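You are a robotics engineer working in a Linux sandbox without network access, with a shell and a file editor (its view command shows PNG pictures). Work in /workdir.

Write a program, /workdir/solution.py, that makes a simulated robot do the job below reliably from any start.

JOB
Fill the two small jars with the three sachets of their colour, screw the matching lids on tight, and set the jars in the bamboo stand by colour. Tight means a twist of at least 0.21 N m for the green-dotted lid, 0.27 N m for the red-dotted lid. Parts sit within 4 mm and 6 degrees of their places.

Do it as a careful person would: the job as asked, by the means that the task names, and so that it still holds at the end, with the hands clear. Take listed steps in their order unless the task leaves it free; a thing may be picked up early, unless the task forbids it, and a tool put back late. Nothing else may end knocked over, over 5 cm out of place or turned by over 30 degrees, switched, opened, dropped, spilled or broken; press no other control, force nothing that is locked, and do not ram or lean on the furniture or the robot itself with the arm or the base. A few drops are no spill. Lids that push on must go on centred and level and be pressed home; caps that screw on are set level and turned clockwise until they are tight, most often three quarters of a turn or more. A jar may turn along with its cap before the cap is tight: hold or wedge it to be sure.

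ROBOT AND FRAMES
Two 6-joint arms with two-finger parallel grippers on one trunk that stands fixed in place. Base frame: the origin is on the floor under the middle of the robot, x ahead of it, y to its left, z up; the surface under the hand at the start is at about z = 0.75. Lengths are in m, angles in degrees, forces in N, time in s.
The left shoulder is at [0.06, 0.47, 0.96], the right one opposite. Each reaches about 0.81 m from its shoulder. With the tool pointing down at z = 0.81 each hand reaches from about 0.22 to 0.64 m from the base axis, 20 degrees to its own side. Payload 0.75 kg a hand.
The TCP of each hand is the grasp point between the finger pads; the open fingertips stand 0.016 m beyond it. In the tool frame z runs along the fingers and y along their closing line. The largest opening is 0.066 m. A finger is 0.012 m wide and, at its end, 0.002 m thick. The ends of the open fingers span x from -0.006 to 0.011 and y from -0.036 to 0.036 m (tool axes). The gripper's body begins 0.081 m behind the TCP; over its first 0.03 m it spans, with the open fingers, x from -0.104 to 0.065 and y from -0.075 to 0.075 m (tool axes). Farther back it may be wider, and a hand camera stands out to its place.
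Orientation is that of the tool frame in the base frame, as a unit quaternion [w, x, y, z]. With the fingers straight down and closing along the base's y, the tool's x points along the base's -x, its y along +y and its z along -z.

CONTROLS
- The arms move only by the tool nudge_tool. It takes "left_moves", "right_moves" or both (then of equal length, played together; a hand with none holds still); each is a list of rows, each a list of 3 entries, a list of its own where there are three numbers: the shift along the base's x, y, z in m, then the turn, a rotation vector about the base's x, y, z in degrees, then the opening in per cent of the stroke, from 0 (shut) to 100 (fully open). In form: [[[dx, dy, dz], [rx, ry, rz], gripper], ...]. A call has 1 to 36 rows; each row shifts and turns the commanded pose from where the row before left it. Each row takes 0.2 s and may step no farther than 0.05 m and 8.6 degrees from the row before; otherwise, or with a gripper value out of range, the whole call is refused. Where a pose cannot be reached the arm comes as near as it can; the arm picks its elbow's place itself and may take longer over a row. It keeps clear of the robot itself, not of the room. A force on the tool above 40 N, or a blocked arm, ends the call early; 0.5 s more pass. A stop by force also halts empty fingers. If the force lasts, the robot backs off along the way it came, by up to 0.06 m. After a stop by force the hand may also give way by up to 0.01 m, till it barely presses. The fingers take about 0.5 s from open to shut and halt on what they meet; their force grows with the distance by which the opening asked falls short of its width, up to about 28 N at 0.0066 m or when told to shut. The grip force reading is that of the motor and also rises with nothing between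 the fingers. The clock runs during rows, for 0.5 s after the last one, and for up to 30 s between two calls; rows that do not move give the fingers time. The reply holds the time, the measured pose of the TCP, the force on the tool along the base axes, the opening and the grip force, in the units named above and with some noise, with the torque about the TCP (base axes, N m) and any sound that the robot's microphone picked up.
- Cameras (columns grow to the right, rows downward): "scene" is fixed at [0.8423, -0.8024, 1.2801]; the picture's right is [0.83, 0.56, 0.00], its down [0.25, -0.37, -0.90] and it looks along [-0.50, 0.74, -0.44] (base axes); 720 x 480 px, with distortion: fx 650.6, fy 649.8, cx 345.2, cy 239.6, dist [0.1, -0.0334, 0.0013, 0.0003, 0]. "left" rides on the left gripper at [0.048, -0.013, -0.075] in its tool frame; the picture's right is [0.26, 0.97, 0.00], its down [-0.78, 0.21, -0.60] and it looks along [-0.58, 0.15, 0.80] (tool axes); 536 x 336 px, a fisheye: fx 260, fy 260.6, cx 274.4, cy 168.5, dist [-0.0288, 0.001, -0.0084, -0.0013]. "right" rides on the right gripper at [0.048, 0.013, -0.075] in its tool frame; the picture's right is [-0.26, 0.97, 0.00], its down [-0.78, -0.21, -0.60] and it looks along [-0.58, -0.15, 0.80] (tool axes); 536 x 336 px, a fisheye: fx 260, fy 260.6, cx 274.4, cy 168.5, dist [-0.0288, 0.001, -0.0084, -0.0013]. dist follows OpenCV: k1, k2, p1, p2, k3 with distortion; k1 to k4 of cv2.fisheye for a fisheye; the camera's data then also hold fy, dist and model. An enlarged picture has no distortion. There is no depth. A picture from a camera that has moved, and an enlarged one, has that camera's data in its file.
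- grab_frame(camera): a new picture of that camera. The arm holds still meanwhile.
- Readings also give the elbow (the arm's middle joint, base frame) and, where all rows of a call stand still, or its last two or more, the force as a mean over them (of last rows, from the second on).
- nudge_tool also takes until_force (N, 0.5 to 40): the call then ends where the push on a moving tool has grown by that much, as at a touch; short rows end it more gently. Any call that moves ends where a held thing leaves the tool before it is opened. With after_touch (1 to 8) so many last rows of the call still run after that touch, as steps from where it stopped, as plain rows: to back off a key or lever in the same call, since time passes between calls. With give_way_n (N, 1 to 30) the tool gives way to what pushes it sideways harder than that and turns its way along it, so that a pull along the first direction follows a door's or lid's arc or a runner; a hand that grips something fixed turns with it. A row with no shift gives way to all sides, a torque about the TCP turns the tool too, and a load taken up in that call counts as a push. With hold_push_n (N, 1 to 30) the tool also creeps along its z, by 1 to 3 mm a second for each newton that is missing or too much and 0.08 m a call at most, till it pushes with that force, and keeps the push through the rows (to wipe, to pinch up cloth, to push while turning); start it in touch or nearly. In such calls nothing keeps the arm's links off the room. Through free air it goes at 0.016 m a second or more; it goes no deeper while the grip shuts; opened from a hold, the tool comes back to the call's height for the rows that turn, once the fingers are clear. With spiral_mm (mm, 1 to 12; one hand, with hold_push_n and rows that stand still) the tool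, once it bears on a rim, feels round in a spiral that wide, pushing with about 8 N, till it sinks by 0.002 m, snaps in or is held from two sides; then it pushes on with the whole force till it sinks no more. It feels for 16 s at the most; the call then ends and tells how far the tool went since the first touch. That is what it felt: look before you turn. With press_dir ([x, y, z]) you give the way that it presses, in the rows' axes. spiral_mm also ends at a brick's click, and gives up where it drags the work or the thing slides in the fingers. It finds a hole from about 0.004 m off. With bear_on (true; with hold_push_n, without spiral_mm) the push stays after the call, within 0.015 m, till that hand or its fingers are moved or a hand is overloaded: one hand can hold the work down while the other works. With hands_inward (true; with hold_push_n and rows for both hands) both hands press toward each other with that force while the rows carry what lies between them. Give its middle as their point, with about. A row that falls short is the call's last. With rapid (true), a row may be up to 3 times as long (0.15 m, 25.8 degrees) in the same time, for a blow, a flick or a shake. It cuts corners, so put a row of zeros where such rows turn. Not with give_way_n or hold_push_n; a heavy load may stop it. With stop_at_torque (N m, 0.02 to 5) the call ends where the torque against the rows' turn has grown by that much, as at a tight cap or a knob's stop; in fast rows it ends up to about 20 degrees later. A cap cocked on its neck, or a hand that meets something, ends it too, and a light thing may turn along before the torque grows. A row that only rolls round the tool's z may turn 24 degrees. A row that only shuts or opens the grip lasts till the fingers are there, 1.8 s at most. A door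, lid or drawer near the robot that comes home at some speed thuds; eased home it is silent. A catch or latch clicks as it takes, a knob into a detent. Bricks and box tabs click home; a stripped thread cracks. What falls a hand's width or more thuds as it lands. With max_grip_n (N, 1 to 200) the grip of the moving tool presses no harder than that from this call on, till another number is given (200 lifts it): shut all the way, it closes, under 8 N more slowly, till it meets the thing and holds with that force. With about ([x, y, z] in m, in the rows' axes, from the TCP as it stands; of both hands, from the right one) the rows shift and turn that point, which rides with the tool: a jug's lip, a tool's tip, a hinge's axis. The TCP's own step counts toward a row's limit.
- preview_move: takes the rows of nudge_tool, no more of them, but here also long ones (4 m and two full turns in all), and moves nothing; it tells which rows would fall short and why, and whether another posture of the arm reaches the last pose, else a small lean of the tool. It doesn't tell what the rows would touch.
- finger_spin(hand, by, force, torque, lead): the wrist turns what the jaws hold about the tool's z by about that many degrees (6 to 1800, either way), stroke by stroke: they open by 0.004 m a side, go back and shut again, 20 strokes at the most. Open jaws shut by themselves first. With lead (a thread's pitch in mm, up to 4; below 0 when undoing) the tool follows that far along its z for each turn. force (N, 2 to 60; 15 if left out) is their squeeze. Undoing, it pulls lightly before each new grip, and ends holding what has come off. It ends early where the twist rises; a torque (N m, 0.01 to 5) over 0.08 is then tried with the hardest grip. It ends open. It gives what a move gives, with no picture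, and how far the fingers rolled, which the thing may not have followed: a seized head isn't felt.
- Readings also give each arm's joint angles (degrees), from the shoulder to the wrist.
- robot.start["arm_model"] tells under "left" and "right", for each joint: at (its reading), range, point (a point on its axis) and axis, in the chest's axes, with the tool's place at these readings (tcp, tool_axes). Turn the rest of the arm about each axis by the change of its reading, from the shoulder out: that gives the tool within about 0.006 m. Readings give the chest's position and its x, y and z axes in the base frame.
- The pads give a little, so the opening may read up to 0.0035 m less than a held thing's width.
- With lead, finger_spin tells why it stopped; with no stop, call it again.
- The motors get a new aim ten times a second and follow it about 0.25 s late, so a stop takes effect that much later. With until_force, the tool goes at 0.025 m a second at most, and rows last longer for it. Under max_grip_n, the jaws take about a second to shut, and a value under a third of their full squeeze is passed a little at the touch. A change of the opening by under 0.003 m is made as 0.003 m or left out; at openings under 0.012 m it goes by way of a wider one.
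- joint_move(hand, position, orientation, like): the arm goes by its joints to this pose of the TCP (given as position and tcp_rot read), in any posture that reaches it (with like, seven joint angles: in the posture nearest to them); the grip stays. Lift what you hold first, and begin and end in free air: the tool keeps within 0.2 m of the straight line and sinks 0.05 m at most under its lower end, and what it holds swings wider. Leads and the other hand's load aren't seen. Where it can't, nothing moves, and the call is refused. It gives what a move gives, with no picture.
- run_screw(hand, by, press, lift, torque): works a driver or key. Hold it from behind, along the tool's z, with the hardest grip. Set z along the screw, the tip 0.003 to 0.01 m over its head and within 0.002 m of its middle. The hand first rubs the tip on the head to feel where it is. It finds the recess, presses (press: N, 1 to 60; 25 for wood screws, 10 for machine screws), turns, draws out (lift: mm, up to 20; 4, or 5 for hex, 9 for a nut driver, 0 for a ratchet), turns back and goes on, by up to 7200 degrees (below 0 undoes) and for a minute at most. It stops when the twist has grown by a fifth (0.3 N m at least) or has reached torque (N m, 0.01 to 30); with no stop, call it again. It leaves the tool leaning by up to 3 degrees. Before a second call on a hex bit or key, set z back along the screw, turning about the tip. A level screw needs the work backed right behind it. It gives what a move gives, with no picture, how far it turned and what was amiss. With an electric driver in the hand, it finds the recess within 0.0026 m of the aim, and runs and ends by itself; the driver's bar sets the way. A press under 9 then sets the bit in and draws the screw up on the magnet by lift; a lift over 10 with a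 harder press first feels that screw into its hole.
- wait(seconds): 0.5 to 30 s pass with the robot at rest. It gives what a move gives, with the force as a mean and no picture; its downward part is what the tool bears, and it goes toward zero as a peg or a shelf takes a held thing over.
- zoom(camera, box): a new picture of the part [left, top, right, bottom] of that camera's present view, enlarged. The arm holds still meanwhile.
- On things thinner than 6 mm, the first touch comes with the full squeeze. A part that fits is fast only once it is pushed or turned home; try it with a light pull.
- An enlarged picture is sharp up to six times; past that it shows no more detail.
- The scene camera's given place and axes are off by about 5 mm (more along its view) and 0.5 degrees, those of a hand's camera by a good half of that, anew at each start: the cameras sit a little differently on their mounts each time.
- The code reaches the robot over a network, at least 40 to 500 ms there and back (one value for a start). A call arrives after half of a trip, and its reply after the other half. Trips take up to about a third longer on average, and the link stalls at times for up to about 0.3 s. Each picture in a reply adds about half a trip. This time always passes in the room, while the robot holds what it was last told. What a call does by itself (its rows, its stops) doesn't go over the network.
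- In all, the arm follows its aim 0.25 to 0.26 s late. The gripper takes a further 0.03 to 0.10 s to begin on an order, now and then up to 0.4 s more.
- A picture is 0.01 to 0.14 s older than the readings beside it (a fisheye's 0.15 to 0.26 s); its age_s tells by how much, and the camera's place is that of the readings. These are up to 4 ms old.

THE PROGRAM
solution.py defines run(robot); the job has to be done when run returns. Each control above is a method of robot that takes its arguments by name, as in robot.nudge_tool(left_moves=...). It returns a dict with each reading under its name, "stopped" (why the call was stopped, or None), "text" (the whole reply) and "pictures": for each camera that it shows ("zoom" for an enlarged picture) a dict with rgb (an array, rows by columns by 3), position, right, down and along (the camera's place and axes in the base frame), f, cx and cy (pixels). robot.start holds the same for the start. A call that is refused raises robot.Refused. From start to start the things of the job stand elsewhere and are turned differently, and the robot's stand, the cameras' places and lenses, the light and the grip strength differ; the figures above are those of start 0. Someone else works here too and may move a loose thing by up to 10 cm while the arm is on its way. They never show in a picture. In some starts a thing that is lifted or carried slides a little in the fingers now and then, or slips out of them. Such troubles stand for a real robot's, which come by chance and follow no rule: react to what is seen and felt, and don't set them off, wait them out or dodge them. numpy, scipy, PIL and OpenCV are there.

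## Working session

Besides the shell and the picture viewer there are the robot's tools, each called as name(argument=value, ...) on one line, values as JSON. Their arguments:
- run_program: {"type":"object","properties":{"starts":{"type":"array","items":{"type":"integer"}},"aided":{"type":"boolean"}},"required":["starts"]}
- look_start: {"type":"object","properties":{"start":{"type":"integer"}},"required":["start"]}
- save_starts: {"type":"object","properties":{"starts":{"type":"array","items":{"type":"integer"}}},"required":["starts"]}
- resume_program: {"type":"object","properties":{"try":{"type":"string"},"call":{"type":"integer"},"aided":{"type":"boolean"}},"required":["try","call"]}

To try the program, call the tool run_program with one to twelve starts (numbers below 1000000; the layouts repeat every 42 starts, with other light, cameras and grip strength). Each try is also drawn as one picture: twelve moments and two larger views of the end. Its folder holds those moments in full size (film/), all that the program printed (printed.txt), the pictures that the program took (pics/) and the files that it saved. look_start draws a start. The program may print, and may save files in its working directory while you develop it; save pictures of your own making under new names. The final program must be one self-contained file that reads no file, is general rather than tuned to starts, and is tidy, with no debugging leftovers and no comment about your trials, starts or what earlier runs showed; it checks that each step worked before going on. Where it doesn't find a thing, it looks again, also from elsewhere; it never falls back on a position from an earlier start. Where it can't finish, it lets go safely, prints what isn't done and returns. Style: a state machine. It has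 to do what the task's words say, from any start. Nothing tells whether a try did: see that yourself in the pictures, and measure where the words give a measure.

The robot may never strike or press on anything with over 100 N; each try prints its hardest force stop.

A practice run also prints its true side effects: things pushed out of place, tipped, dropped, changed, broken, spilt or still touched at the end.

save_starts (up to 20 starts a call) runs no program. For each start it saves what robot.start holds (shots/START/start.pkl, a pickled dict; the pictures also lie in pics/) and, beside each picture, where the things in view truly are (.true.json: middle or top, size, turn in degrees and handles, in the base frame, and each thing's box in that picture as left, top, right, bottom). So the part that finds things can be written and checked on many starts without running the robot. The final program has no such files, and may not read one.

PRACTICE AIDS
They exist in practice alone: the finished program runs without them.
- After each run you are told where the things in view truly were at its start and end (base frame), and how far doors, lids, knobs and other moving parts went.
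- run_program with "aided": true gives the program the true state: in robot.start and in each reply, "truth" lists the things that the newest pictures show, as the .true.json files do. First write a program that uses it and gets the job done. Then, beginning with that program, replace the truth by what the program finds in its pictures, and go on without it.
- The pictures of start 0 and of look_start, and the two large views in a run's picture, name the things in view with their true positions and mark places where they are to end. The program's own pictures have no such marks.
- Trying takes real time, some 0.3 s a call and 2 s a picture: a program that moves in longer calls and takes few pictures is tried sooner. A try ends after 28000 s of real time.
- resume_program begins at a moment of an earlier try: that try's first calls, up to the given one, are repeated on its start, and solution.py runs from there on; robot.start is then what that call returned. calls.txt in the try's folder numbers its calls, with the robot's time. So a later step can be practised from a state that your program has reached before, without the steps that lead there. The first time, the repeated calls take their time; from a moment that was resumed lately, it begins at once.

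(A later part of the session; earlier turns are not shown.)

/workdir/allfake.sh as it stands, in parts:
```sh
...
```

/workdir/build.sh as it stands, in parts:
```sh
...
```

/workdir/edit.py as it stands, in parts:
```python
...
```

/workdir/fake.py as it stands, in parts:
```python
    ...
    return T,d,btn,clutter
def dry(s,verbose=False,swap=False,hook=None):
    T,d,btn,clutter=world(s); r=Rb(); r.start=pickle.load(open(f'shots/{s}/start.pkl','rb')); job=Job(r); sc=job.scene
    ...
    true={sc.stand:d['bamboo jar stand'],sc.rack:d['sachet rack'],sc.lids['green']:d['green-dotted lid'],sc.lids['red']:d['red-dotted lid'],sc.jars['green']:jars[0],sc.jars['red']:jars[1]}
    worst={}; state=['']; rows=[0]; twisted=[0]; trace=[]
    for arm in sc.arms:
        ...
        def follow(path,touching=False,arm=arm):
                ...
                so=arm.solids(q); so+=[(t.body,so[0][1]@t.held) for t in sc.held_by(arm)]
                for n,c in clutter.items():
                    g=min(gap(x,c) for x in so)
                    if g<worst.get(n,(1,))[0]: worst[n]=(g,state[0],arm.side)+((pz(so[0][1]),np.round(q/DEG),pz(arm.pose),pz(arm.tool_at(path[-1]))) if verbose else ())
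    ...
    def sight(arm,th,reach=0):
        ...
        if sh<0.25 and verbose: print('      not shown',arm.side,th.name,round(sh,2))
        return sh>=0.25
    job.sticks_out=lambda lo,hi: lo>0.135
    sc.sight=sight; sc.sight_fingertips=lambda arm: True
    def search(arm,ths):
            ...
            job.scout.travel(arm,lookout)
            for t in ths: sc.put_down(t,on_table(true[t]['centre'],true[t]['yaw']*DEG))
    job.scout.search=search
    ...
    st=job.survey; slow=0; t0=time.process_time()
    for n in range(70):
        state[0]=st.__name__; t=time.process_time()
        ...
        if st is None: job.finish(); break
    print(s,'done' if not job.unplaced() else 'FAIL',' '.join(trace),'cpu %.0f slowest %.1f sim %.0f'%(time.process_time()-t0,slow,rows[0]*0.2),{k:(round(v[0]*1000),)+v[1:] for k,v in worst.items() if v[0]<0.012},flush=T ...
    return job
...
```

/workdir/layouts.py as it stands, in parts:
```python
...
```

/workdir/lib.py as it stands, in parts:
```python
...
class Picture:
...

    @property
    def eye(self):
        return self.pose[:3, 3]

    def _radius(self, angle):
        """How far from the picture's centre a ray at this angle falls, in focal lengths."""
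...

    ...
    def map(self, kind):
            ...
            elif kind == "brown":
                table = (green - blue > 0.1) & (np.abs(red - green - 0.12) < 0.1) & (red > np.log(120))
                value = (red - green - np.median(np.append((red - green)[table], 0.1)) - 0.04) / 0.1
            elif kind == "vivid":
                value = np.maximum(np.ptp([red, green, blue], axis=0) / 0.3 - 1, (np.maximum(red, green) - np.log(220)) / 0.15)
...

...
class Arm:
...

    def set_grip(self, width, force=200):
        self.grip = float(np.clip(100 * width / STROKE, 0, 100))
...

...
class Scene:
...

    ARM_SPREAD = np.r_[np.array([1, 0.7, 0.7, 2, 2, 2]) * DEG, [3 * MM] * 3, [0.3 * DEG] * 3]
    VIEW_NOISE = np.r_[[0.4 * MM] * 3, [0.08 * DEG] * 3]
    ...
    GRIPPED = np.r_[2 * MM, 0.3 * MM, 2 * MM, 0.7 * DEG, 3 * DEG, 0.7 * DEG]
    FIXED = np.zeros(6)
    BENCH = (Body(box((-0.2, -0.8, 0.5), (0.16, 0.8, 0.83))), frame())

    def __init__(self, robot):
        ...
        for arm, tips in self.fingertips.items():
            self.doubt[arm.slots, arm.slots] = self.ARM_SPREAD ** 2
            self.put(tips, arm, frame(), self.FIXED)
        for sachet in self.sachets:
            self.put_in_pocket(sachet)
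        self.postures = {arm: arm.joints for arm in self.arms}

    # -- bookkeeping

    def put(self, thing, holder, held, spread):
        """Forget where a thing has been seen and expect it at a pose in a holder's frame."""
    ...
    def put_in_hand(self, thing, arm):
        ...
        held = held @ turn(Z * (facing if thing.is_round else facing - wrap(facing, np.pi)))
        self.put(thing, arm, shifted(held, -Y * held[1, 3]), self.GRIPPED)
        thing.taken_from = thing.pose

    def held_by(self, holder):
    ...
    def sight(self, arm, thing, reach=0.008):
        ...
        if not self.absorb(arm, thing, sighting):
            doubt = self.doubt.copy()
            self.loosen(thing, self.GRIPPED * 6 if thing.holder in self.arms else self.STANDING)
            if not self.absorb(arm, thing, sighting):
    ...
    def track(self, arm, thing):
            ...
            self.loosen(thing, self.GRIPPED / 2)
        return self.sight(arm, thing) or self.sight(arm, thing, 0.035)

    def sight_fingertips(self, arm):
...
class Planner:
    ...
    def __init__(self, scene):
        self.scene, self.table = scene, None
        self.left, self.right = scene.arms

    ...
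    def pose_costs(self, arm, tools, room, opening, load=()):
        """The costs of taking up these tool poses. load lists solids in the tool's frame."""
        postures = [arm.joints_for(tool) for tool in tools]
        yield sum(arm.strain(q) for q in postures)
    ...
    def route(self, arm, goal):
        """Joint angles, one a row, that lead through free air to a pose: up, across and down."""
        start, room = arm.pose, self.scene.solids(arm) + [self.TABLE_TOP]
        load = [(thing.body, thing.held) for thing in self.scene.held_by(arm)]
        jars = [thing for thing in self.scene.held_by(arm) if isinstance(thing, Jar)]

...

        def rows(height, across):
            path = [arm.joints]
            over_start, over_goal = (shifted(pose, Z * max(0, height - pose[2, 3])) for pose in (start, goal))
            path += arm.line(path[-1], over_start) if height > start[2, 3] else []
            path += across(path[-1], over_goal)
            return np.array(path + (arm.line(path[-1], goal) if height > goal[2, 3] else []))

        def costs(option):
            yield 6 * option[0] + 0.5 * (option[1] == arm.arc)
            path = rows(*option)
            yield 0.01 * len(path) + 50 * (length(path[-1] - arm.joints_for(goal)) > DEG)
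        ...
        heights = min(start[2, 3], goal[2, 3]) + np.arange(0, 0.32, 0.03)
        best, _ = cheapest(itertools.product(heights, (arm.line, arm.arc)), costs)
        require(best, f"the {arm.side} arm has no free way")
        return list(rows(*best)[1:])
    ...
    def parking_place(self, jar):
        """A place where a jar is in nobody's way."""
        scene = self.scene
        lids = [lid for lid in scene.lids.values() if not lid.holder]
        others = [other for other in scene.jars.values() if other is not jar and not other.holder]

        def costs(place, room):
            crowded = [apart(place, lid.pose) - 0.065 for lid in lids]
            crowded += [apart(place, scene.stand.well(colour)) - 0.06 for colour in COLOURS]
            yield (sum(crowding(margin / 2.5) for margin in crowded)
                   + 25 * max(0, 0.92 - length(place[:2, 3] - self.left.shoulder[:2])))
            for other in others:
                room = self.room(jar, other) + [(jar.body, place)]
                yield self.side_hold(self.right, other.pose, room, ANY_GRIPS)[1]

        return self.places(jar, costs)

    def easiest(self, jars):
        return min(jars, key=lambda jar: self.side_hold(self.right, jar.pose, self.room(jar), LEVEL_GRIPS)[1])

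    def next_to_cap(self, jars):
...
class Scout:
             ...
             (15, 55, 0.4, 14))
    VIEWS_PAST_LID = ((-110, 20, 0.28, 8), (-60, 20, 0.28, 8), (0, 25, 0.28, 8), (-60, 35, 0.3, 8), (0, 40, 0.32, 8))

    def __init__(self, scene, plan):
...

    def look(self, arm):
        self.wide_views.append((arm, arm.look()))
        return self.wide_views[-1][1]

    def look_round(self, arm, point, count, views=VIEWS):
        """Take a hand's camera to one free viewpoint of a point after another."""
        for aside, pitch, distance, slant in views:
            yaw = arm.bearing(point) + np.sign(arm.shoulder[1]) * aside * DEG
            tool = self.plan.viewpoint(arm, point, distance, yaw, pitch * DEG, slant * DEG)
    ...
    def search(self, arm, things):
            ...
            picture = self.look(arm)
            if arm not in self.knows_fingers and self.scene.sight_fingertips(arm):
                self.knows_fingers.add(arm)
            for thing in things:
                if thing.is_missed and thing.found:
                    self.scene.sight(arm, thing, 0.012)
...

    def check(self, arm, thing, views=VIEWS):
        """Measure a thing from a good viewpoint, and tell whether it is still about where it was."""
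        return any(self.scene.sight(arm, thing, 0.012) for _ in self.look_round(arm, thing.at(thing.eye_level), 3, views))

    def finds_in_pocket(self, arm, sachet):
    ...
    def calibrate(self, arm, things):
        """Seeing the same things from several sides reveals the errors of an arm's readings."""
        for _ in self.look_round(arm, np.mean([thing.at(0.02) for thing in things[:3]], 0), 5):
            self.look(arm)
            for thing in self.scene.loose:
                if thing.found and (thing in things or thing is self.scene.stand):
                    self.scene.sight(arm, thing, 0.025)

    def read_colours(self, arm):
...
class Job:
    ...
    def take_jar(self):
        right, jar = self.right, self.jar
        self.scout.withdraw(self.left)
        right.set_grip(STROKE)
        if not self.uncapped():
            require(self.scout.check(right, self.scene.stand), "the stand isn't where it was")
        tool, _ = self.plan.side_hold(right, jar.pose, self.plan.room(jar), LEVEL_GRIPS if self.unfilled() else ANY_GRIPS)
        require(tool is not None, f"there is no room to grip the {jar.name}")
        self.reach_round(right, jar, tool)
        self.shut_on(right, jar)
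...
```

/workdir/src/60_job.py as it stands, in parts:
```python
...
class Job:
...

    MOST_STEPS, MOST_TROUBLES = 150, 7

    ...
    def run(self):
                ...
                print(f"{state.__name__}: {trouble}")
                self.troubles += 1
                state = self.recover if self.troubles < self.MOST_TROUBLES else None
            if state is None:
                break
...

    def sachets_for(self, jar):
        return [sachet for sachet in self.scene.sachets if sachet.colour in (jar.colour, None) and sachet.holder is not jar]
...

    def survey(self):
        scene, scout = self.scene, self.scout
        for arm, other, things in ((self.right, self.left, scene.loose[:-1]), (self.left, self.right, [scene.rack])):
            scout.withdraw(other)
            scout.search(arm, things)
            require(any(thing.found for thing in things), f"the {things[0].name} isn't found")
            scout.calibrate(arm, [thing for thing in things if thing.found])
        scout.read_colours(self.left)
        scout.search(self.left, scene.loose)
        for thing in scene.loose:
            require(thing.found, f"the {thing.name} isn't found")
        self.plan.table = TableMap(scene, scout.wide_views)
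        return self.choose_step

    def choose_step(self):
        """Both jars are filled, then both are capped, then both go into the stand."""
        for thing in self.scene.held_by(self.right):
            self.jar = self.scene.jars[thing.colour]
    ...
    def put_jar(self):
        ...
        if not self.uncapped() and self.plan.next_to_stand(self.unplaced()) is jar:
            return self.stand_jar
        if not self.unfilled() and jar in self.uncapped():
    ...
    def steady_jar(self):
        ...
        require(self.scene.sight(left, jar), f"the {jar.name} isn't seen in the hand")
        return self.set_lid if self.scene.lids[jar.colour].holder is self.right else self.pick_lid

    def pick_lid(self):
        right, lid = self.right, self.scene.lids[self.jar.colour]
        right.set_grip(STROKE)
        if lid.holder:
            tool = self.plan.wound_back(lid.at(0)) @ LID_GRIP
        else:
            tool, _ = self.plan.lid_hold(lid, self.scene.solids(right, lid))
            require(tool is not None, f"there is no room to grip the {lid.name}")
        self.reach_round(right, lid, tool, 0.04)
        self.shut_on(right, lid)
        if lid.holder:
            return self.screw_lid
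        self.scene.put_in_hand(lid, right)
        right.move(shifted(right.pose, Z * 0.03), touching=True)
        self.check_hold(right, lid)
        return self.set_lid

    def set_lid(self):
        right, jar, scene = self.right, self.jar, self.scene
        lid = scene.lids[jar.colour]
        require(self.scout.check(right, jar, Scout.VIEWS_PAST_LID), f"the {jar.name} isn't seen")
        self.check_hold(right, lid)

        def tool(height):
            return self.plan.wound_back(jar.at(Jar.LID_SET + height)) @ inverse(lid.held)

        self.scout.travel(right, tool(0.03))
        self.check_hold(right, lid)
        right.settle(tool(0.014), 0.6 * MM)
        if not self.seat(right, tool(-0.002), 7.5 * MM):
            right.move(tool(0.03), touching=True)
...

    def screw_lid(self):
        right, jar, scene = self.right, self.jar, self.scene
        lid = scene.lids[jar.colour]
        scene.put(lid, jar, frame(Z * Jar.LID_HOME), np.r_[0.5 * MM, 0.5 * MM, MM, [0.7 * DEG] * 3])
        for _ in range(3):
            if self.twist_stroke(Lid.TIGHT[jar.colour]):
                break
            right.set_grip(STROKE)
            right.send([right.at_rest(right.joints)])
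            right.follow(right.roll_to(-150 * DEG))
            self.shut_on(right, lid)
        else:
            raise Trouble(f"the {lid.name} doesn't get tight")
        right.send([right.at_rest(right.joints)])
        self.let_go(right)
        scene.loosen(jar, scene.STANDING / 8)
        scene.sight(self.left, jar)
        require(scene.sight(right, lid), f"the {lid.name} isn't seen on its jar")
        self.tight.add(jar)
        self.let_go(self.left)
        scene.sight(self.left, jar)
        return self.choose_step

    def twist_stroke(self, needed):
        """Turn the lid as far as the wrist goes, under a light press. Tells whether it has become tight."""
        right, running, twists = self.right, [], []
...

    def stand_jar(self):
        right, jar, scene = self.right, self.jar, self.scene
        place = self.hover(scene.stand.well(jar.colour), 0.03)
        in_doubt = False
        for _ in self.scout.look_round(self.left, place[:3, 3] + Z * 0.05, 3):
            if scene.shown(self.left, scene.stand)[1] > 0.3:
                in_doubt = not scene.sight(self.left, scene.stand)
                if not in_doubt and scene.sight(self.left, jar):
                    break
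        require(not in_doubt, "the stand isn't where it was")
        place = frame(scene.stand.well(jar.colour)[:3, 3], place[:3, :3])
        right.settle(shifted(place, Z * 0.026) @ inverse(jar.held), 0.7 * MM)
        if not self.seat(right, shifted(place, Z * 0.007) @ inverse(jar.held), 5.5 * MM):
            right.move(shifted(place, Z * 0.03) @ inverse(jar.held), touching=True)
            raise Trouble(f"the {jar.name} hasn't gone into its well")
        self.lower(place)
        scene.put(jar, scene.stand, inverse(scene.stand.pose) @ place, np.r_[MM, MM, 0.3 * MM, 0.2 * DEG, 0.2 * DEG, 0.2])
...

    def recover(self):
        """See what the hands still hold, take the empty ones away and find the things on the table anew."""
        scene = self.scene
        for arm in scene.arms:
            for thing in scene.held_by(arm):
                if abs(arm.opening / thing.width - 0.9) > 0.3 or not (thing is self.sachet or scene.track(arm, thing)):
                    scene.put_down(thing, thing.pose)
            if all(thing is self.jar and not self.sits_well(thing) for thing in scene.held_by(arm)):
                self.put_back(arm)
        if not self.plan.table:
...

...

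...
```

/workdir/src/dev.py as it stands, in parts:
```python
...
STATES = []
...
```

```bash
cd /workdir
cat > tmp/e1.py <<'EOF'
from edit import sub
sub('10','''                table = (green - blue > 0.1) & (np.abs(red - green - 0.12) < 0.1) & (red > np.log(120))
                value = (red - green - np.median(np.append((red - green)[table], 0.1)) - 0.04) / 0.1
''','''                table = (green - blue > 0.1) & (np.abs(red - green - 0.12) < 0.1) & (np.log(120) < red) & (red < np.log(255))
                hue = red - green - 0.35 * (green - blue)
                value = (hue - np.median(np.append(hue[table], 0)) - 0.03) / 0.08
''')
sub('40','box((-0.2, -0.8, 0.5), (0.16, 0.8, 0.83))','box((-0.2, -0.8, 0.5), (0.183, 0.8, 0.848))')
sub('40','[3 * MM] * 3, [0.3 * DEG] * 3]','3 * MM, 3 * MM, 4.5 * MM, [0.3 * DEG] * 3]')
sub('40','''            self.doubt[arm.slots, arm.slots] = self.ARM_SPREAD ** 2
''','''            self.mistrust(arm)
''')
sub('40','''        self.postures = {arm: arm.joints for arm in self.arms}
''','''        self.postures, self.surprises = {arm: arm.joints for arm in self.arms}, 0
''')
sub('40','''    def put(self, thing, holder, held, spread):''','''    def mistrust(self, arm):
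        self.doubt[arm.slots, arm.slots] += self.ARM_SPREAD ** 2

    def put(self, thing, holder, held, spread):''')
sub('40','''            doubt = self.doubt.copy()
''','''            doubt, self.surprises = self.doubt.copy(), self.surprises + 1
''')
sub('40','''        return self.sight(arm, thing) or self.sight(arm, thing, 0.035)
''','''        thing.is_missed = True
        return self.sight(arm, thing) or self.sight(arm, thing, 0.035)
''')
sub('40','''        self.put(thing, arm, shifted(held, -Y * held[1, 3]), self.GRIPPED)
        thing.taken_from = thing.pose
''','''        is_on_jar = isinstance(thing.holder, Jar)
        self.put(thing, arm, shifted(held, -Y * held[1, 3]), self.GRIPPED)
        thing.taken_from = thing.taken_from if is_on_jar else thing.pose
''')
# shoulder dip
sub('20','''    def set_grip(self, width, force=200):''','''    def dip(self, entry, depth):
        """Go down through a pose by the shoulder alone, since the other joints would stray as they set off."""
        goal = self.joints_for(entry, self.joints)
        shoulder = np.eye(6)[1]
        per_metre = shoulder / length(entry[:2, 3] - self.shoulder[:2])
        self.settle(self.tool_at(goal - per_metre * 0.008), 2 * MM)
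        for _ in range(8):
            errors = (goal - self.joints) * (1 - shoulder)
            if apart(self.tool_at(goal - errors), entry) < 0.4 * MM:
                break
            self.follow([self.joints + 0.9 * errors])
        way = (goal - self.joints) * shoulder + per_metre * depth
        self.follow([self.joints + way * share for share in eased(6)], touching=True)

    def set_grip(self, width, force=200):''')
# plans
sub('50','''        self.scene, self.table = scene, None
''','''        self.scene, self.table, self.troubled = scene, None, []
''')
sub('50','''        """The costs of taking up these tool poses. load lists solids in the tool's frame."""
''','''        """The costs of taking up these tool poses, more where something went wrong. load lists solids in the tool's frame."""
        yield 3 * sum(length(difference(tool, pose) * np.repeat((20, 6), 3)) < 1 for tool in tools for pose in self.troubled)
''')
sub('50','''        """Joint angles, one a row, that lead through free air to a pose: up, across and down."""''',
'''        """Joint angles, one a row, that lead through free air to a pose: up, across and down.

        A jar is kept upright and low, and goes round things rather than over them.
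        """''')
sub('50','''        def rows(height, across):
''','''        def rows(height, across, detour):
''')
sub('50','''            path += across(path[-1], over_goal)
''','''            halfway = shifted(stepped(over_start, difference(over_goal, over_start) / 2), detour)
            for pose in [halfway] * bool(detour.any()) + [over_goal]:
                path += across(path[-1], pose)
''')
sub('50','''            yield 6 * option[0] + 0.5 * (option[1] == arm.arc)
''','''            yield (30 if jars else 6) * (option[0] - heights[0]) + 0.5 * (option[1] == arm.arc) + 6 * length(option[2])
''')
sub('50','''        best, _ = cheapest(itertools.product(heights, (arm.line, arm.arc)), costs)
''','''        options = list(itertools.product(heights, (arm.line, arm.arc), [Z * 0]))
        if jars:
            options += itertools.product(heights[:4], [arm.line], [*ring(6) * 0.07, *ring(8) * 0.14])
        best, _ = cheapest(options, costs)
''')
# scout
sub('55','''    VIEWS_PAST_LID = ((-110, 20, 0.28, 8), (-60, 20, 0.28, 8), (0, 25, 0.28, 8), (-60, 35, 0.3, 8), (0, 40, 0.32, 8))
''','')
sub('55','''    def look(self, arm):
        self.wide_views.append((arm, arm.look()))
        return self.wide_views[-1][1]

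    def look_round(self, arm, point, count, views=VIEWS):''','''    def look(self, arm):
        picture = arm.look()
        self.wide_views.append((arm, picture))
        if arm not in self.knows_fingers and arm.grip == 100 and self.scene.sight_fingertips(arm):
            self.knows_fingers.add(arm)
        return picture

    def look_round(self, arm, point, count):''')
sub('55','for aside, pitch, distance, slant in views:','for aside, pitch, distance, slant in self.VIEWS:')
sub('55','''            if arm not in self.knows_fingers and self.scene.sight_fingertips(arm):
                self.knows_fingers.add(arm)
            for thing in things:
                if thing.is_missed and thing.found:''','''            for thing in things:
                if thing.is_missed and thing.found:''')
sub('55','''    def check(self, arm, thing, views=VIEWS):
        """Measure a thing from a good viewpoint, and tell whether it is still about where it was."""
        return any(self.scene.sight(arm, thing, 0.012) for _ in self.look_round(arm, thing.at(thing.eye_level), 3, views))
''','''    def check(self, arm, thing, times=1):
        """Measure a thing from good viewpoints, and tell whether it is still about where it was."""
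        thing.is_missed = True
        for _ in self.look_round(arm, thing.at(thing.eye_level), times + 2):
            times -= self.scene.sight(arm, thing, 0.012)
            if not times:
                break
        return not thing.is_missed
''')
sub('55','''        for _ in self.look_round(arm, np.mean([thing.at(0.02) for thing in things[:3]], 0), 5):
            self.look(arm)
            for thing in self.scene.loose:
                if thing.found and (thing in things or thing is self.scene.stand):
                    self.scene.sight(arm, thing, 0.025)
''','''        scene = self.scene
        for _ in range(3):
            scene.surprises = 0
            for _ in self.look_round(arm, np.mean([thing.at(0.02) for thing in things[:3]], 0), 5):
                self.look(arm)
                if scene.stand.found and not scene.sight(arm, scene.stand, 0.025):
                    scene.sight(arm, scene.stand, 0.07)
                for thing in things:
                    if thing is not scene.stand:
                        scene.sight(arm, thing, 0.025)
            if scene.surprises < 2:
                return
            self.forget_calibration(arm)

    def forget_calibration(self, arm):
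        self.scene.mistrust(arm)
        self.knows_fingers.discard(arm)
''')
EOF
python3 tmp/e1.py
```

```text
(no output)
```

```bash
cd /workdir && cat > tmp/e2.py <<'EOF'
from edit import sub
import re
sub('55','arm.grip == 100','arm.grip > 99')
sub('55','''            self.forget_calibration(arm)

    def forget_calibration(self, arm):
        self.scene.mistrust(arm)
        self.knows_fingers.discard(arm)
''','''            self.forget_calibration(arm)

    def forget_calibration(self, arm):
        self.scene.mistrust(arm)
        self.knows_fingers.discard(arm)
        for thing in self.scene.loose:
            if thing.found and not thing.holder and (thing is self.scene.rack) == (arm is self.plan.left):
                self.scene.loosen(thing, self.scene.STANDING)
''')
sub('40','''    FIXED = np.zeros(6)
''','''    ON_NECK = np.r_[1.5 * MM, 1.5 * MM, 4 * MM, 5 * DEG, 5 * DEG, 0]
    FIXED = np.zeros(6)
''')
s=open('src/60_job.py').read()
def method(name,new):
    global s
    m=re.search(r'(    @staticmethod\n)?    def %s\(.*?(?=\n    (def |@|# --)|\n\ndef )'%name,s,re.S); assert m,name
    s=s[:m.start()]+new.strip('\n')+'\n'+s[m.end():]
method('seat','''
    def seat(self, thing, entry, depth, play):
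        """Lower a held thing through a pose. If it lands on a rim, lift it and try where it's likeliest to fit."""
        right, line = self.right, np.arange(-5, 5.1, 0.5) * MM
        offsets = grid(line, line, [0])
        odds, fits = np.exp(-(length(offsets) / (2 * MM)) ** 2 / 2), length(offsets[:, None] - offsets) < play
        for _ in range(8):
            best = (fits @ odds).argmax()
            right.dip(shifted(entry, offsets[best]) @ inverse(thing.held), depth)
            self.check_hold(right, thing)
            height, is_level = thing.at(0)[2] - entry[2, 3], tilt(thing.pose) < 4 * DEG
            if height < -3 * MM and is_level:
                return
            odds[fits[best]] *= 0.1
            if isinstance(thing, Lid) and not is_level:
                odds[(offsets - offsets[best]) @ thing.pose[:3, 2] > 0] *= 0.2
            right.move(shifted(right.pose, Z * (0.012 - height)), touching=True)
            self.check_hold(right, thing)
        raise Trouble(f"the {thing.name} doesn't go into its place")

    def lid_sits_level(self):
        """Measure a lid that has been set on its jar."""
        scene = self.scene
        scene.put(self.lid, self.jar, frame(Z * Jar.LID_SET), scene.ON_NECK)
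        if not scene.track(self.right, self.lid) or apart(self.lid.pose, self.jar.pose) > 0.015:
            scene.put_down(self.lid, self.lid.pose)
            raise Trouble(f"the {self.lid.name} isn't on its jar")
        return tilt(self.lid.pose) < 4 * DEG and self.lid.held[2, 3] < Jar.LID_SET + 5.5 * MM
''')
method('survey','''
    def survey(self):
        scene, scout = self.scene, self.scout
        for arm, other, things in ((self.right, self.left, scene.loose[:-1]), (self.left, self.right, [scene.rack])):
            scout.withdraw(other)
            arm.set_grip(STROKE)
            scout.search(arm, things)
            require(any(thing.found for thing in things), f"the {things[0].name} isn't found")
            scout.calibrate(arm, [thing for thing in things if thing.found])
        if not self.plan.table:
            scout.read_colours(self.left)
            scout.search(self.left, scene.loose)
            for thing in scene.loose:
                require(thing.found, f"the {thing.name} isn't found")
            self.plan.table = TableMap(scene, scout.wide_views)
        return self.find_again
''')
method('pick_lid','''
    def pick_lid(self):
        """Take the lid from the table, or grip it anew on its jar."""
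        right, lid, is_seated = self.right, self.lid, False
        right.set_grip(STROKE)
        if lid.holder:
            self.scout.travel(right, backed(self.plan.wound_back(lid.at(0)) @ LID_GRIP))
            is_seated = self.lid_sits_level()
            tool = self.plan.wound_back(lid.at(0)) @ LID_GRIP
        else:
            require(self.scout.check(right, self.jar, 2), f"the {self.jar.name} isn't seen")
            tool, _ = self.plan.lid_hold(lid, self.scene.solids(right, lid))
            require(tool is not None, f"there is no room to grip the {lid.name}")
        self.reach_round(right, lid, tool, 0.04)
        self.shut_on(right, lid)
        return self.screw_lid if is_seated else self.lift_lid

    def lift_lid(self):
        self.scene.put_in_hand(self.lid, self.right)
        self.right.move(shifted(self.right.pose, Z * 0.03), touching=True)
        self.check_hold(self.right, self.lid)
        return self.set_lid
''')
method('set_lid','''
    def set_lid(self):
        right, lid = self.right, self.lid
        entry = self.plan.wound_back(self.jar.at(Jar.HEIGHT + 0.5 * MM))
        self.scout.travel(right, shifted(entry, Z * 0.02) @ inverse(lid.held))
        self.check_hold(right, lid)
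        self.seat(lid, entry, 0.0105, 1.3 * MM)
        is_askew = tilt(lid.held) < 177 * DEG
        self.scene.put(lid, self.jar, frame(Z * Jar.LID_SET), self.scene.ON_NECK)
        if is_askew:
            self.let_go(right)
        return self.pick_lid if is_askew else self.screw_lid
''')
method('screw_lid','''
    def screw_lid(self):
        """Turn the lid stroke by stroke till it is tight. If it gets cocked, undo the stroke and set it anew."""
        right, jar, lid, scene = self.right, self.jar, self.lid, self.scene
        for _ in range(4):
            is_tight = self.twist_stroke(Lid.TIGHT[jar.colour])
            right.send([right.at_rest(right.joints)])
            if not self.lid_sits_level():
                right.follow(right.roll_to(-165 * DEG), touching=True)
                return self.lift_lid
            if is_tight:
                break
            right.set_grip(STROKE)
            right.follow(right.roll_to(-150 * DEG))
            self.shut_on(right, lid)
        else:
            raise Trouble(f"the {lid.name} doesn't get tight")
        self.tight.add(jar)
        scene.put(lid, jar, frame(Z * Jar.LID_HOME), scene.ON_NECK / 5)
        self.let_go(right)
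        scene.loosen(jar, scene.STANDING / 8)
        self.let_go(self.left)
        scene.sight(self.left, jar)
        return self.choose_step
''')
method('stand_jar','''
    def stand_jar(self):
        right, jar, scene = self.right, self.jar, self.scene
        place = self.hover(scene.stand.well(jar.colour), 0.03)
        for _ in self.scout.look_round(self.left, place[:3, 3] + Z * 0.05, 3):
            if scene.shown(self.left, scene.stand)[1] > 0.3 and scene.track(self.left, scene.stand) and scene.sight(self.left, jar):
                break
        require(not scene.stand.is_missed, "the stand isn't where it was")
        place = frame(scene.stand.well(jar.colour)[:3, 3], place[:3, :3])
        self.seat(jar, shifted(place, Z * 0.016), 0.007, 1.8 * MM)
        self.lower(place)
        scene.put(jar, scene.stand, inverse(scene.stand.pose) @ place, np.r_[MM, MM, 0.3 * MM, 0.2 * DEG, 0.2 * DEG, 0.2])
        self.let_go(right)
        require(scene.sight(right, jar), f"the {jar.name} doesn't stand in its well")
        return self.choose_step
''')
method('recover','''
    def recover(self):
        """See what the hands still hold. After several troubles put it down and calibrate the arms anew."""
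        scene, starts_afresh = self.scene, self.troubles % 5 == 0
        for arm in scene.arms:
            for thing in scene.held_by(arm):
                if abs(arm.opening / thing.width - 0.9) > 0.3 or not (thing is self.sachet or scene.track(arm, thing)):
                    scene.put_down(thing, thing.pose)
                    thing.is_missed = True
            if starts_afresh or all(thing is self.jar and not self.sits_well(thing) for thing in scene.held_by(arm)):
                self.put_back(arm)
            if starts_afresh:
                self.scout.forget_calibration(arm)
        if not scene.held_by(self.right):
            for thing in scene.loose:
                thing.is_missed = not thing.holder
        return self.survey if starts_afresh or not self.plan.table else self.find_again
''')
method('find_again','''
    def find_again(self):
        """Search with the empty hands for whatever has been missed."""
        scene = self.scene
        for arm, other in ((self.right, self.left), (self.left, self.right)):
            missed = [thing for thing in scene.loose if thing.is_missed and not thing.holder]
            if missed and not scene.held_by(arm):
                self.scout.withdraw(other)
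                self.scout.search(arm, missed)
        for thing in scene.loose:
            if thing.is_missed and not thing.holder:
                require(scene.held_by(self.right), f"the {thing.name} isn't found")
                self.put_back(self.right)
                return self.recover
        for sachet in scene.sachets:
            if not sachet.holder:
                require(self.scout.finds_in_pocket(self.left, sachet), "a sachet is lost")
        return self.choose_step
''')
open('src/60_job.py','w').write(s)
sub('60','''    def sachets_for(self, jar):''','''    @property
    def lid(self):
        return self.scene.lids[self.jar.colour]

    def sachets_for(self, jar):''')
sub('60','''                self.troubles += 1
''','''                self.troubles += 1
                self.plan.troubled += [arm.pose for arm in self.scene.arms]
''')
sub('60','self.scene.lids[jar.colour].holder is self.right else','self.lid.holder is self.right else')
sub('60','MOST_STEPS, MOST_TROUBLES = 150, 7','MOST_STEPS, MOST_TROUBLES = 200, 9')
sub('dev','pick_lid set_lid','pick_lid lift_lid set_lid')
sub('dev','''@wrap_method(Job, 'sticks_out')''','''@wrap_method(Arm, 'dip')
def _(old, self, entry, depth):
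    n = len(TAP.log); old(self, entry, depth); d = difference(self.pose, entry); print('   ', N(), 'dip', len(TAP.log) - n, 'calls', d[:3] * 1000, d[3:] / DEG, 'F', self.reading[self.side + '_force'])
@wrap_method(Scout, 'forget_calibration')
def _(old, self, arm):
    print('   ', N(), 'FORGET', arm.side, self.scene.surprises); old(self, arm)
@wrap_method(Job, 'sticks_out')''')
EOF
python3 tmp/e2.py && ./build.sh src/dev.py && grep -n "withdraw(other)" src/60_job.py
```

```text
141:            scout.withdraw(other)
430:                self.scout.withdraw(other)
```

```bash
cd /workdir && cat > tmp/e3.py <<'EOF'
from edit import sub
sub('60','''        for arm, other in ((self.right, self.left), (self.left, self.right)):
            missed = [thing for thing in scene.loose if thing.is_missed and not thing.holder]
            if missed and not scene.held_by(arm):
                self.scout.withdraw(other)
                self.scout.search(arm, missed)
''','''        self.scout.withdraw(self.left)
        for arm in (self.right, self.left):
            missed = [thing for thing in scene.loose if thing.is_missed and not thing.holder]
            if missed and not scene.held_by(arm):
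                self.scout.search(arm, missed)
                self.scout.withdraw(arm)
''')
s=open('fake.py').read()
s=s.replace("        return sh>=0.25\n","        th.is_missed&=sh<0.25\n        return sh>=0.25\n")
s=s.replace("for t in ths: sc.put_down(t,on_table(true[t]['centre'],true[t]['yaw']*DEG))","for t in ths: sc.put_down(t,on_table(true[t]['centre'],true[t]['yaw']*DEG)); t.is_missed=False")
s=s.replace("                for n,c in clutter.items():\n","                for t in sc.held_by(arm):\n                    if isinstance(t,Jar): carried.append((so[0][1]@t.held)[:3,3])\n                for n,c in clutter.items():\n")
s=s.replace("worst={};","carried=[]; worst={};")
s=s.replace("rows[0]*0.2),{k","rows[0]*0.2),'carry %.1f hi %.2f'%carry(carried),{k")
s=s.replace("def dry(","def carry(c):\n    c=np.array(c+[Z*0]*2); d=length(np.diff(c,axis=0)); d*=d<0.06; return d.sum(),d@(c[1:,2]>0.83)\ndef dry(")
s=s.replace("range(70)","range(80)")
open('fake.py','w').write(s)
EOF
python3 tmp/e3.py && ./build.sh src/dev.py && timeout 570 bash allfake.sh -
```

```text
   LIMIT insert_sachet left [ -51.    18.1   94.4  154.5  -19.  -180.8]
   LIMIT insert_sachet left [ -51.    18.1   94.4  154.6  -19.  -180.9]
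   LIMIT insert_sachet left [ -52.5   13.2  103.7  149.    -6.5 -175.8]
   LIMIT insert_sachet left [ -52.5   13.2  103.8  149.3   -6.5 -176.1]
   LIMIT insert_sachet left [ -54.    23.2   97.1  148.   -10.9 -175.5]
   LIMIT insert_sachet left [ -54.    23.2   97.1  148.1  -10.9 -175.6]
   LIMIT put_jar left [ -50.7   17.    94.6  151.9  -17.7 -177.6]
   LIMIT put_jar left [ -50.7   17.    94.6  152.   -17.7 -177.7]
0 done steR mvR mvG steG SR SG cpu 20 slowest 3.3 sim 710 carry 2.9 hi 0.00 {}
1 FAIL steR mvR mvG steG mvR cpu 41 slowest 13.5 sim 593 carry 1.9 hi 0.00 {}
1 TROUBLE stand_jar there is no room for the hand with the red jar
2 done steR mvR mvG steG SG SR cpu 31 slowest 11.7 sim 677 carry 3.0 hi 0.00 {}
3 done steR mvG steG SR SG cpu 34 slowest 11.4 sim 671 carry 2.5 hi 0.00 {}
4 done steR mvR mvG steG SR SG cpu 24 slowest 7.2 sim 683 carry 2.6 hi 0.00 {}
5 done steR mvR mvG steG SG SR cpu 13 slowest 2.3 sim 693 carry 2.7 hi 0.00 {}
6 done steR mvG steG SR SG cpu 32 slowest 8.2 sim 684 carry 2.5 hi 0.00 {'box': (0, 'take_jar', 'left')}
7 done steR mvR mvG steG SR SG cpu 22 slowest 5.0 sim 693 carry 2.8 hi 0.00 {}
8 done steR mvG steG SG SR cpu 15 slowest 2.6 sim 656 carry 2.2 hi 0.00 {}
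9 done steR mvR mvG steG SR SG cpu 46 slowest 13.9 sim 685 carry 3.0 hi 0.63 {}
10 done steR mvR mvG steG SR SG cpu 21 slowest 5.9 sim 677 carry 3.0 hi 0.93 {}
11 done steR mvR mvG steG SG SR cpu 25 slowest 7.9 sim 675 carry 2.8 hi 0.00 {}
12 done steR mvR mvG steG SG SR cpu 15 slowest 2.4 sim 682 carry 3.0 hi 0.00 {}
13 done steR mvR mvG steG SR SG cpu 36 slowest 14.2 sim 682 carry 2.5 hi 0.00 {}
14 done steR mvR mvG steG SG SR cpu 26 slowest 10.2 sim 682 carry 2.6 hi 0.00 {}
15 done steR mvR mvG steG SR SG cpu 27 slowest 11.5 sim 688 carry 2.5 hi 0.00 {}
16 FAIL steG mvR steR mvG cpu 17 slowest 4.1 sim 568 carry 1.6 hi 0.00 {}
16 TROUBLE stand_jar there is no room for the hand with the green jar
17 done steR mvR mvG steG SG SR cpu 28 slowest 7.4 sim 695 carry 2.7 hi 0.00 {}
18 done steR mvG steG SG SR cpu 19 slowest 4.6 sim 640 carry 2.0 hi 0.00 {}
19 done steR mvR mvG steG SG SR cpu 24 slowest 6.4 sim 700 carry 3.1 hi 0.00 {}
20 done steR mvR mvG steG SR SG cpu 34 slowest 12.3 sim 682 carry 2.5 hi 0.00 {}
21 done steR mvR mvG steG SR SG cpu 38 slowest 14.7 sim 681 carry 2.7 hi 0.49 {}
22 done steR mvR mvG steG SR SG cpu 26 slowest 8.0 sim 684 carry 2.8 hi 0.00 {}
23 done steR mvR mvG steG SG SR cpu 19 slowest 5.7 sim 698 carry 2.7 hi 0.00 {}
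24 done steR mvR mvG steG SG SR cpu 40 slowest 13.3 sim 693 carry 2.9 hi 0.00 {}
25 done steR mvR mvG steG SR SG cpu 28 slowest 9.0 sim 669 carry 2.9 hi 0.00 {}
26 done steR mvR mvG steG SG SR cpu 16 slowest 3.7 sim 714 carry 3.3 hi 0.00 {'bowl': (11, 'take_jar', 'right')}
27 done steR mvR mvG steG SG SR cpu 19 slowest 4.1 sim 700 carry 3.0 hi 0.00 {'box': (8, 'pick_sachet', 'left')}
28 done steR mvR mvG steG SG SR cpu 52 slowest 10.1 sim 718 carry 3.4 hi 1.36 {}
29 done steR mvR mvG steG SR SG cpu 26 slowest 6.6 sim 695 carry 3.0 hi 0.00 {}
30 done steR mvR mvG steG SG SR cpu 36 slowest 9.4 sim 683 carry 2.9 hi 0.00 {}
31 FAIL steR mvR mvG steG SG mvR cpu 20 slowest 5.0 sim 638 carry 2.4 hi 0.00 {}
31 TROUBLE stand_jar there is no room for the hand with the red jar
32 done steR mvR mvG steG SG SR cpu 22 slowest 4.1 sim 707 carry 3.2 hi 0.00 {}
33 done steR mvR mvG steG SR SG cpu 20 slowest 6.5 sim 706 carry 2.8 hi 0.00 {}
34 done steR mvR mvG steG SR SG cpu 25 slowest 5.4 sim 693 carry 2.5 hi 0.00 {}
35 done steR mvR mvG steG SG SR cpu 26 slowest 6.4 sim 699 carry 2.9 hi 0.00 {}
36 done steR mvR mvG steG SG SR cpu 14 slowest 3.1 sim 673 carry 3.0 hi 0.00 {}
37 done steR mvG steG SR SG cpu 26 slowest 5.9 sim 673 carry 2.4 hi 0.00 {}
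38 done steR mvR mvG steG SG SR cpu 33 slowest 13.2 sim 685 carry 2.7 hi 0.00 {}
39 done steR mvG steG SG SR cpu 17 slowest 3.6 sim 648 carry 2.7 hi 0.00 {'bowl': (10, 'stand_jar', 'right')}
```

```bash
cd /workdir && cat > tmp/e4.py <<'EOF'
from edit import sub
sub('50','''    def next_to_stand(self, jars):
        """The jar to begin with, so that neither is in the way of the other."""
''','''    def grips_for_well(self, jar, room):
        """The grips that a jar may be taken or held with, each with the cost of setting it in its well."""
        grips = [(0, inverse(jar.held))] if jar.holder else ANY_GRIPS
        return [(self.side_hold(self.right, self.scene.stand.well(jar.colour), room, [grip])[1], grip[1]) for grip in grips]

    def next_to_stand(self, jars):
        """The jar to begin with, so that neither is in the way of the other."""
''')
sub('50','''                poses[jar] = self.scene.stand.well(jar.colour)
                for place in [poses[jar]] + [jar.pose] * (not jar.holder):
                    yield self.side_hold(self.right, place, room, ANY_GRIPS)[1]
''','''                poses[jar], grips = self.scene.stand.well(jar.colour), self.grips_for_well(jar, room)
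                yield grips[0][0] if jar.holder else self.side_hold(self.right, jar.pose, room, grips)[1]
''')
sub('60','''        if not self.uncapped():
            require(self.scout.check(right, self.scene.stand), "the stand isn't where it was")
        tool, _ = self.plan.side_hold(right, jar.pose, self.plan.room(jar), LEVEL_GRIPS if self.unfilled() else ANY_GRIPS)
''','''        grips = LEVEL_GRIPS if self.unfilled() else ANY_GRIPS
        if not self.uncapped():
            require(self.scout.check(right, self.scene.stand), "the stand isn't where it was")
            grips = self.plan.grips_for_well(jar, self.plan.room(jar))
        tool, _ = self.plan.side_hold(right, jar.pose, self.plan.room(jar), grips)
''')
EOF
python3 tmp/e4.py && ./build.sh src/dev.py; grep -h -A1 LIMIT tmp/f0.txt tmp/f1.txt | grep -v LIMIT | cut -c1-80; export OMP_NUM_THREADS=1; (python3 fake.py - 1 16 > tmp/a.txt &  python3 fake.py - 31 > tmp/b.txt; wait); cat tmp/a.txt tmp/b.txt
```

```text
26 done takG putG takR putR steR takR putR takG putG steG takG putG staG takR pu
--
27 done takG putG takR putR steR takR putR takG putG steG takG putG staG takR pu
1 done takG putG takR putR steR takR putR takG putG steG takR putR staR takG putG staG cpu 40 slowest 12.4 sim 687 carry 2.6 hi 0.37 {}
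16 done takR putR takG putG steG takR putR steR takG putG staG takR putR staR cpu 17 slowest 3.8 sim 656 carry 2.1 hi 0.00 {}
31 done takG putG takR putR steR takR putR takG putG steG takG putG staG takR putR staR cpu 20 slowest 4.6 sim 682 carry 3.0 hi 0.45 {}
```

```bash
cd /workdir && export OMP_NUM_THREADS=1; (python3 fake.py v 26 > tmp/a.txt &  python3 fake.py v 6 > tmp/b.txt; wait); grep -E "present|insert|LIMIT|pick_sac" tmp/a.txt | head -22 | cut -c1-190; tail -1 tmp/b.txt; python3 -c "
from layouts import things
for s in (6,26,27):
    print(s,[(t['name'][:9],[round(x,2) for x in t['centre'][:2]],t.get('yaw')) for t in things(s) if 'slim' not in t['name']])"
```

```text
present_jar green jar 1.0s [270. -60.  35.] y72 L [-45. -22. 120.   0.  82.   0.] R [ 56.  21. 128. -28. -33.  25.]
pick_sachet green jar 0.1s [270. -60.  35.] y72 L [-34.  25.  87. -31.  55.  73.] R [ 56.  21. 128. -28. -33.  25.]
insert_sachet green jar 0.1s [270. -60.  35.] y72 L [-55.  14.  94. -20.  38.  -9.] R [ 56.  21. 128. -28. -33.  25.]
pick_sachet green jar 0.1s [270. -60.  35.] y72 L [-33.  36.  76. -50.  53.  85.] R [ 56.  21. 128. -28. -33.  25.]
insert_sachet green jar 0.1s [270. -60.  35.] y72 L [-59.  10. 107.  -8.  13. -23.] R [ 56.  21. 128. -28. -33.  25.]
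pick_sachet green jar 0.1s [270. -60.  35.] y72 L [-41.  35.  77. -50.  47.  80.] R [ 56.  21. 128. -28. -33.  25.]
insert_sachet green jar 0.1s [270. -60.  35.] y72 L [-60.  10. 106.  -4.  14. -27.] R [ 56.  21. 128. -28. -33.  25.]
present_jar red jar 0.4s [350. -60.  35.] y72 L [-45. -22. 120.   0.  82.   0.] R [ 46.  26. 116. -51. -31.  42.]
pick_sachet red jar 0.1s [350. -60.  35.] y72 L [-29.  31.  80. -41.  57.  82.] R [ 46.  26. 116. -51. -31.  42.]
insert_sachet red jar 0.1s [350. -60.  35.] y72 L [-48.  20.  88. -26.  32.   0.] R [ 46.  26. 116. -51. -31.  42.]
pick_sachet red jar 0.1s [350. -60.  35.] y72 L [-37.  29.  83. -40.  51.  76.] R [ 46.  26. 116. -51. -31.  42.]
insert_sachet red jar 0.1s [350. -60.  35.] y72 L [-48.  20.  88. -25.  32.  -0.] R [ 46.  26. 116. -51. -31.  42.]
pick_sachet red jar 0.1s [350. -60.  35.] y72 L [-38.  42.  64. -47.  53.  76.] R [ 46.  26. 116. -51. -31.  42.]
   LIMIT insert_sachet left [ -52.5   13.2  103.8  149.3   -6.5 -176.1]
   LIMIT insert_sachet left [ -51.    18.1   94.4  154.6  -19.  -180.9]
   LIMIT insert_sachet left [ -54.    23.2   97.1  148.1  -10.9 -175.6]
insert_sachet red jar 0.1s [350. -60.  35.] y72 L [ -51.   18.   94.  155.  -20. -181.] R [ 46.  26. 116. -51. -31.  42.]
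   LIMIT put_jar left [ -50.7   17.    94.6  152.   -17.7 -177.7]
6 done takG putG takR putR steR takG putG steG takR putR staR takG putG staG cpu 31 slowest 7.9 sim 684 carry 2.5 hi 0.00 {'box': (0, 'take_jar', 'left', '[472.  95. 249.] y123', array([-45.,  13., 101.,  30.,  16., -21.]), '[417. -79.  97.] y93', '[230. 300. 270.] y135')}
6 [('bamboo ja', [0.49, -0.22], 42.0), ('small jar', [0.4, -0.49], -141.0), ('small jar', [0.41, -0.36], 99.0), ('green-dot', [0.29, -0.33], -101.0), ('red-dotte', [0.29, -0.49], -72.0), ('sachet ra', [0.34, 0.02], -106.0), ('kitchen s', [0.51, -0.06], None), ('cereal bo', [0.58, -0.43], -90.0), ('kitchen s', [0.59, 0.0], -87.0), ('big white', [0.59, 0.32], -92.0)]
26 [('bamboo ja', [0.48, -0.13], 164.0), ('small jar', [0.54, -0.45], 14.0), ('small jar', [0.52, -0.28], 94.0), ('green-dot', [0.43, -0.31], -82.0), ('red-dotte', [0.37, -0.39], -90.0), ('sachet ra', [0.46, 0.06], -92.0), ('cereal bo', [0.68, -0.38], -90.0), ('kitchen s', [0.61, -0.01], None), ('game cont', [0.64, 0.58], -88.0)]
27 [('bamboo ja', [0.52, -0.07], -179.0), ('small jar', [0.5, -0.35], -101.0), ('small jar', [0.49, -0.21], -84.0), ('green-dot', [0.4, -0.26], -78.0), ('red-dotte', [0.41, -0.4], -94.0), ('controlle', [0.63, 0.63], None), ('sachet ra', [0.5, 0.13], -97.0), ('game cont', [0.64, 0.63], -88.0), ('kitchen s', [0.61, 0.04], None), ('controlle', [0.69, 0.62], None)]
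```

```bash
cd /workdir && cat > tmp/e5.py <<'EOF'
from edit import sub
sub('50','''        if jars:
            options += itertools.product(heights[:4], [arm.line], [*ring(6) * 0.07, *ring(8) * 0.14])
''','''        options += itertools.product(heights[:4], [arm.line], [*ring(6) * 0.07, *ring(8) * 0.14])
''')
sub('50','''            yield 2 * self.left.wobble(fills[1]) + self.right.wobble(hold) / 4
''','''            yield 2 * max(map(self.left.wobble, fills)) + self.right.wobble(hold) / 4
''')
sub('20','min(3, crowding(0.08 * abs(q[4])))','min(8, crowding(0.07 * abs(q[4])))')
EOF
python3 tmp/e5.py && ./build.sh src/dev.py;  export OMP_NUM_THREADS=1; (python3 fake.py v 26 0 > tmp/a.txt &  python3 fake.py v 6 27 > tmp/b.txt; wait); cat tmp/a.txt tmp/b.txt | grep -E "present|LIMIT|done|FAIL"  | cut -c1-250; grep insert tmp/a.txt | head -6 | cut -c1-100
```

```text
present_jar green jar 1.0s [ 350. -100.   70.] y117 L [-45. -22. 120.   0.  82.   0.] R [  33.   32.   97.   70.   69. -114.]
present_jar red jar 0.5s [ 350. -100.   70.] y87 L [-45. -22. 120.   0.  82.   0.] R [ 37.  21. 115. -84. -43.  61.]
26 done takG putG takR putR steR takR putR takG putG steG takG putG staG takR putR staR cpu 21 slowest 3.7 sim 723 carry 3.9 hi 1.66 {'bowl': (11, 'take_jar', 'right', '[ 639. -242.   85.] y-159', array([ 21.,  49.,  99.,   0., -52.,   0.]), '[ 598. 
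present_jar green jar 2.8s [ 270. -180.   35.] y87 L [-45. -22. 120.  -0.  82.   0.] R [ 33.  15. 141. -70. -50.  35.]
present_jar red jar 1.3s [ 270. -140.   35.] y102 L [-45. -22. 120.   0.  82.   0.] R [ 37.  20. 128. -87. -54.  46.]
0 done takG putG takR putR steR takR putR takG putG steG takR putR staR takG putG staG cpu 23 slowest 2.8 sim 708 carry 2.9 hi 0.00 {}
present_jar green jar 0.8s [ 270. -140.   35.] y87 L [-45. -22. 120.   0.  82.  -0.] R [ 40.  18. 136. -65. -46.  37.]
present_jar red jar 0.5s [ 270. -140.   35.] y102 L [-45. -22. 120.   0.  82.   0.] R [ 36.  21. 128. -86. -54.  44.]
6 done takG putG takR putR steR takG putG steG takR putR staR takG putG staG cpu 35 slowest 8.1 sim 687 carry 2.5 hi 0.00 {'box': (0, 'take_jar', 'left', '[472.  95. 249.] y123', array([-45.,  13., 101.,  30.,  16., -21.]), '[417. -79.  97.] y93', '[
present_jar green jar 0.8s [350. -20.  70.] y102 L [-45. -22. 120.   0.  82.   0.] R [  43.   33.   93.   81.   51. -106.]
present_jar red jar 1.0s [350. -20.  70.] y102 L [-45. -22. 120.   0.  82.   0.] R [  43.   33.   93.   81.   51. -106.]
27 done takG putG takR putR steR takR putR takG putG steG takG putG staG takR putR staR cpu 22 slowest 4.0 sim 713 carry 4.4 hi 2.41 {'box': (8, 'pick_sachet', 'left', '[530. 182. 121.] y83', array([-27.,  42.,  64., -14.,  70.,  74.]), '[530. 182. 1
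insert_sachet green jar 0.3s [ 350. -100.   70.] y117 L [-67.  19.  80.  27.  53. -90.] R [  33.   3
insert_sachet green jar 0.4s [ 350. -100.   70.] y117 L [ -73.   21.   82.   51.   56. -111.] R [  3
insert_sachet green jar 0.7s [ 350. -100.   70.] y117 L [ -73.   23.   80.   51.   57. -110.] R [  3
insert_sachet red jar 0.1s [ 350. -100.   70.] y87 L [-57.  19.  83.   5.  35. -43.] R [ 37.  21. 11
insert_sachet red jar 0.1s [ 350. -100.   70.] y87 L [-57.  19.  82.   6.  35. -44.] R [ 37.  21. 11
insert_sachet red jar 0.1s [ 350. -100.   70.] y87 L [-60.  18.  86.  23.  28. -62.] R [ 37.  21. 11
```

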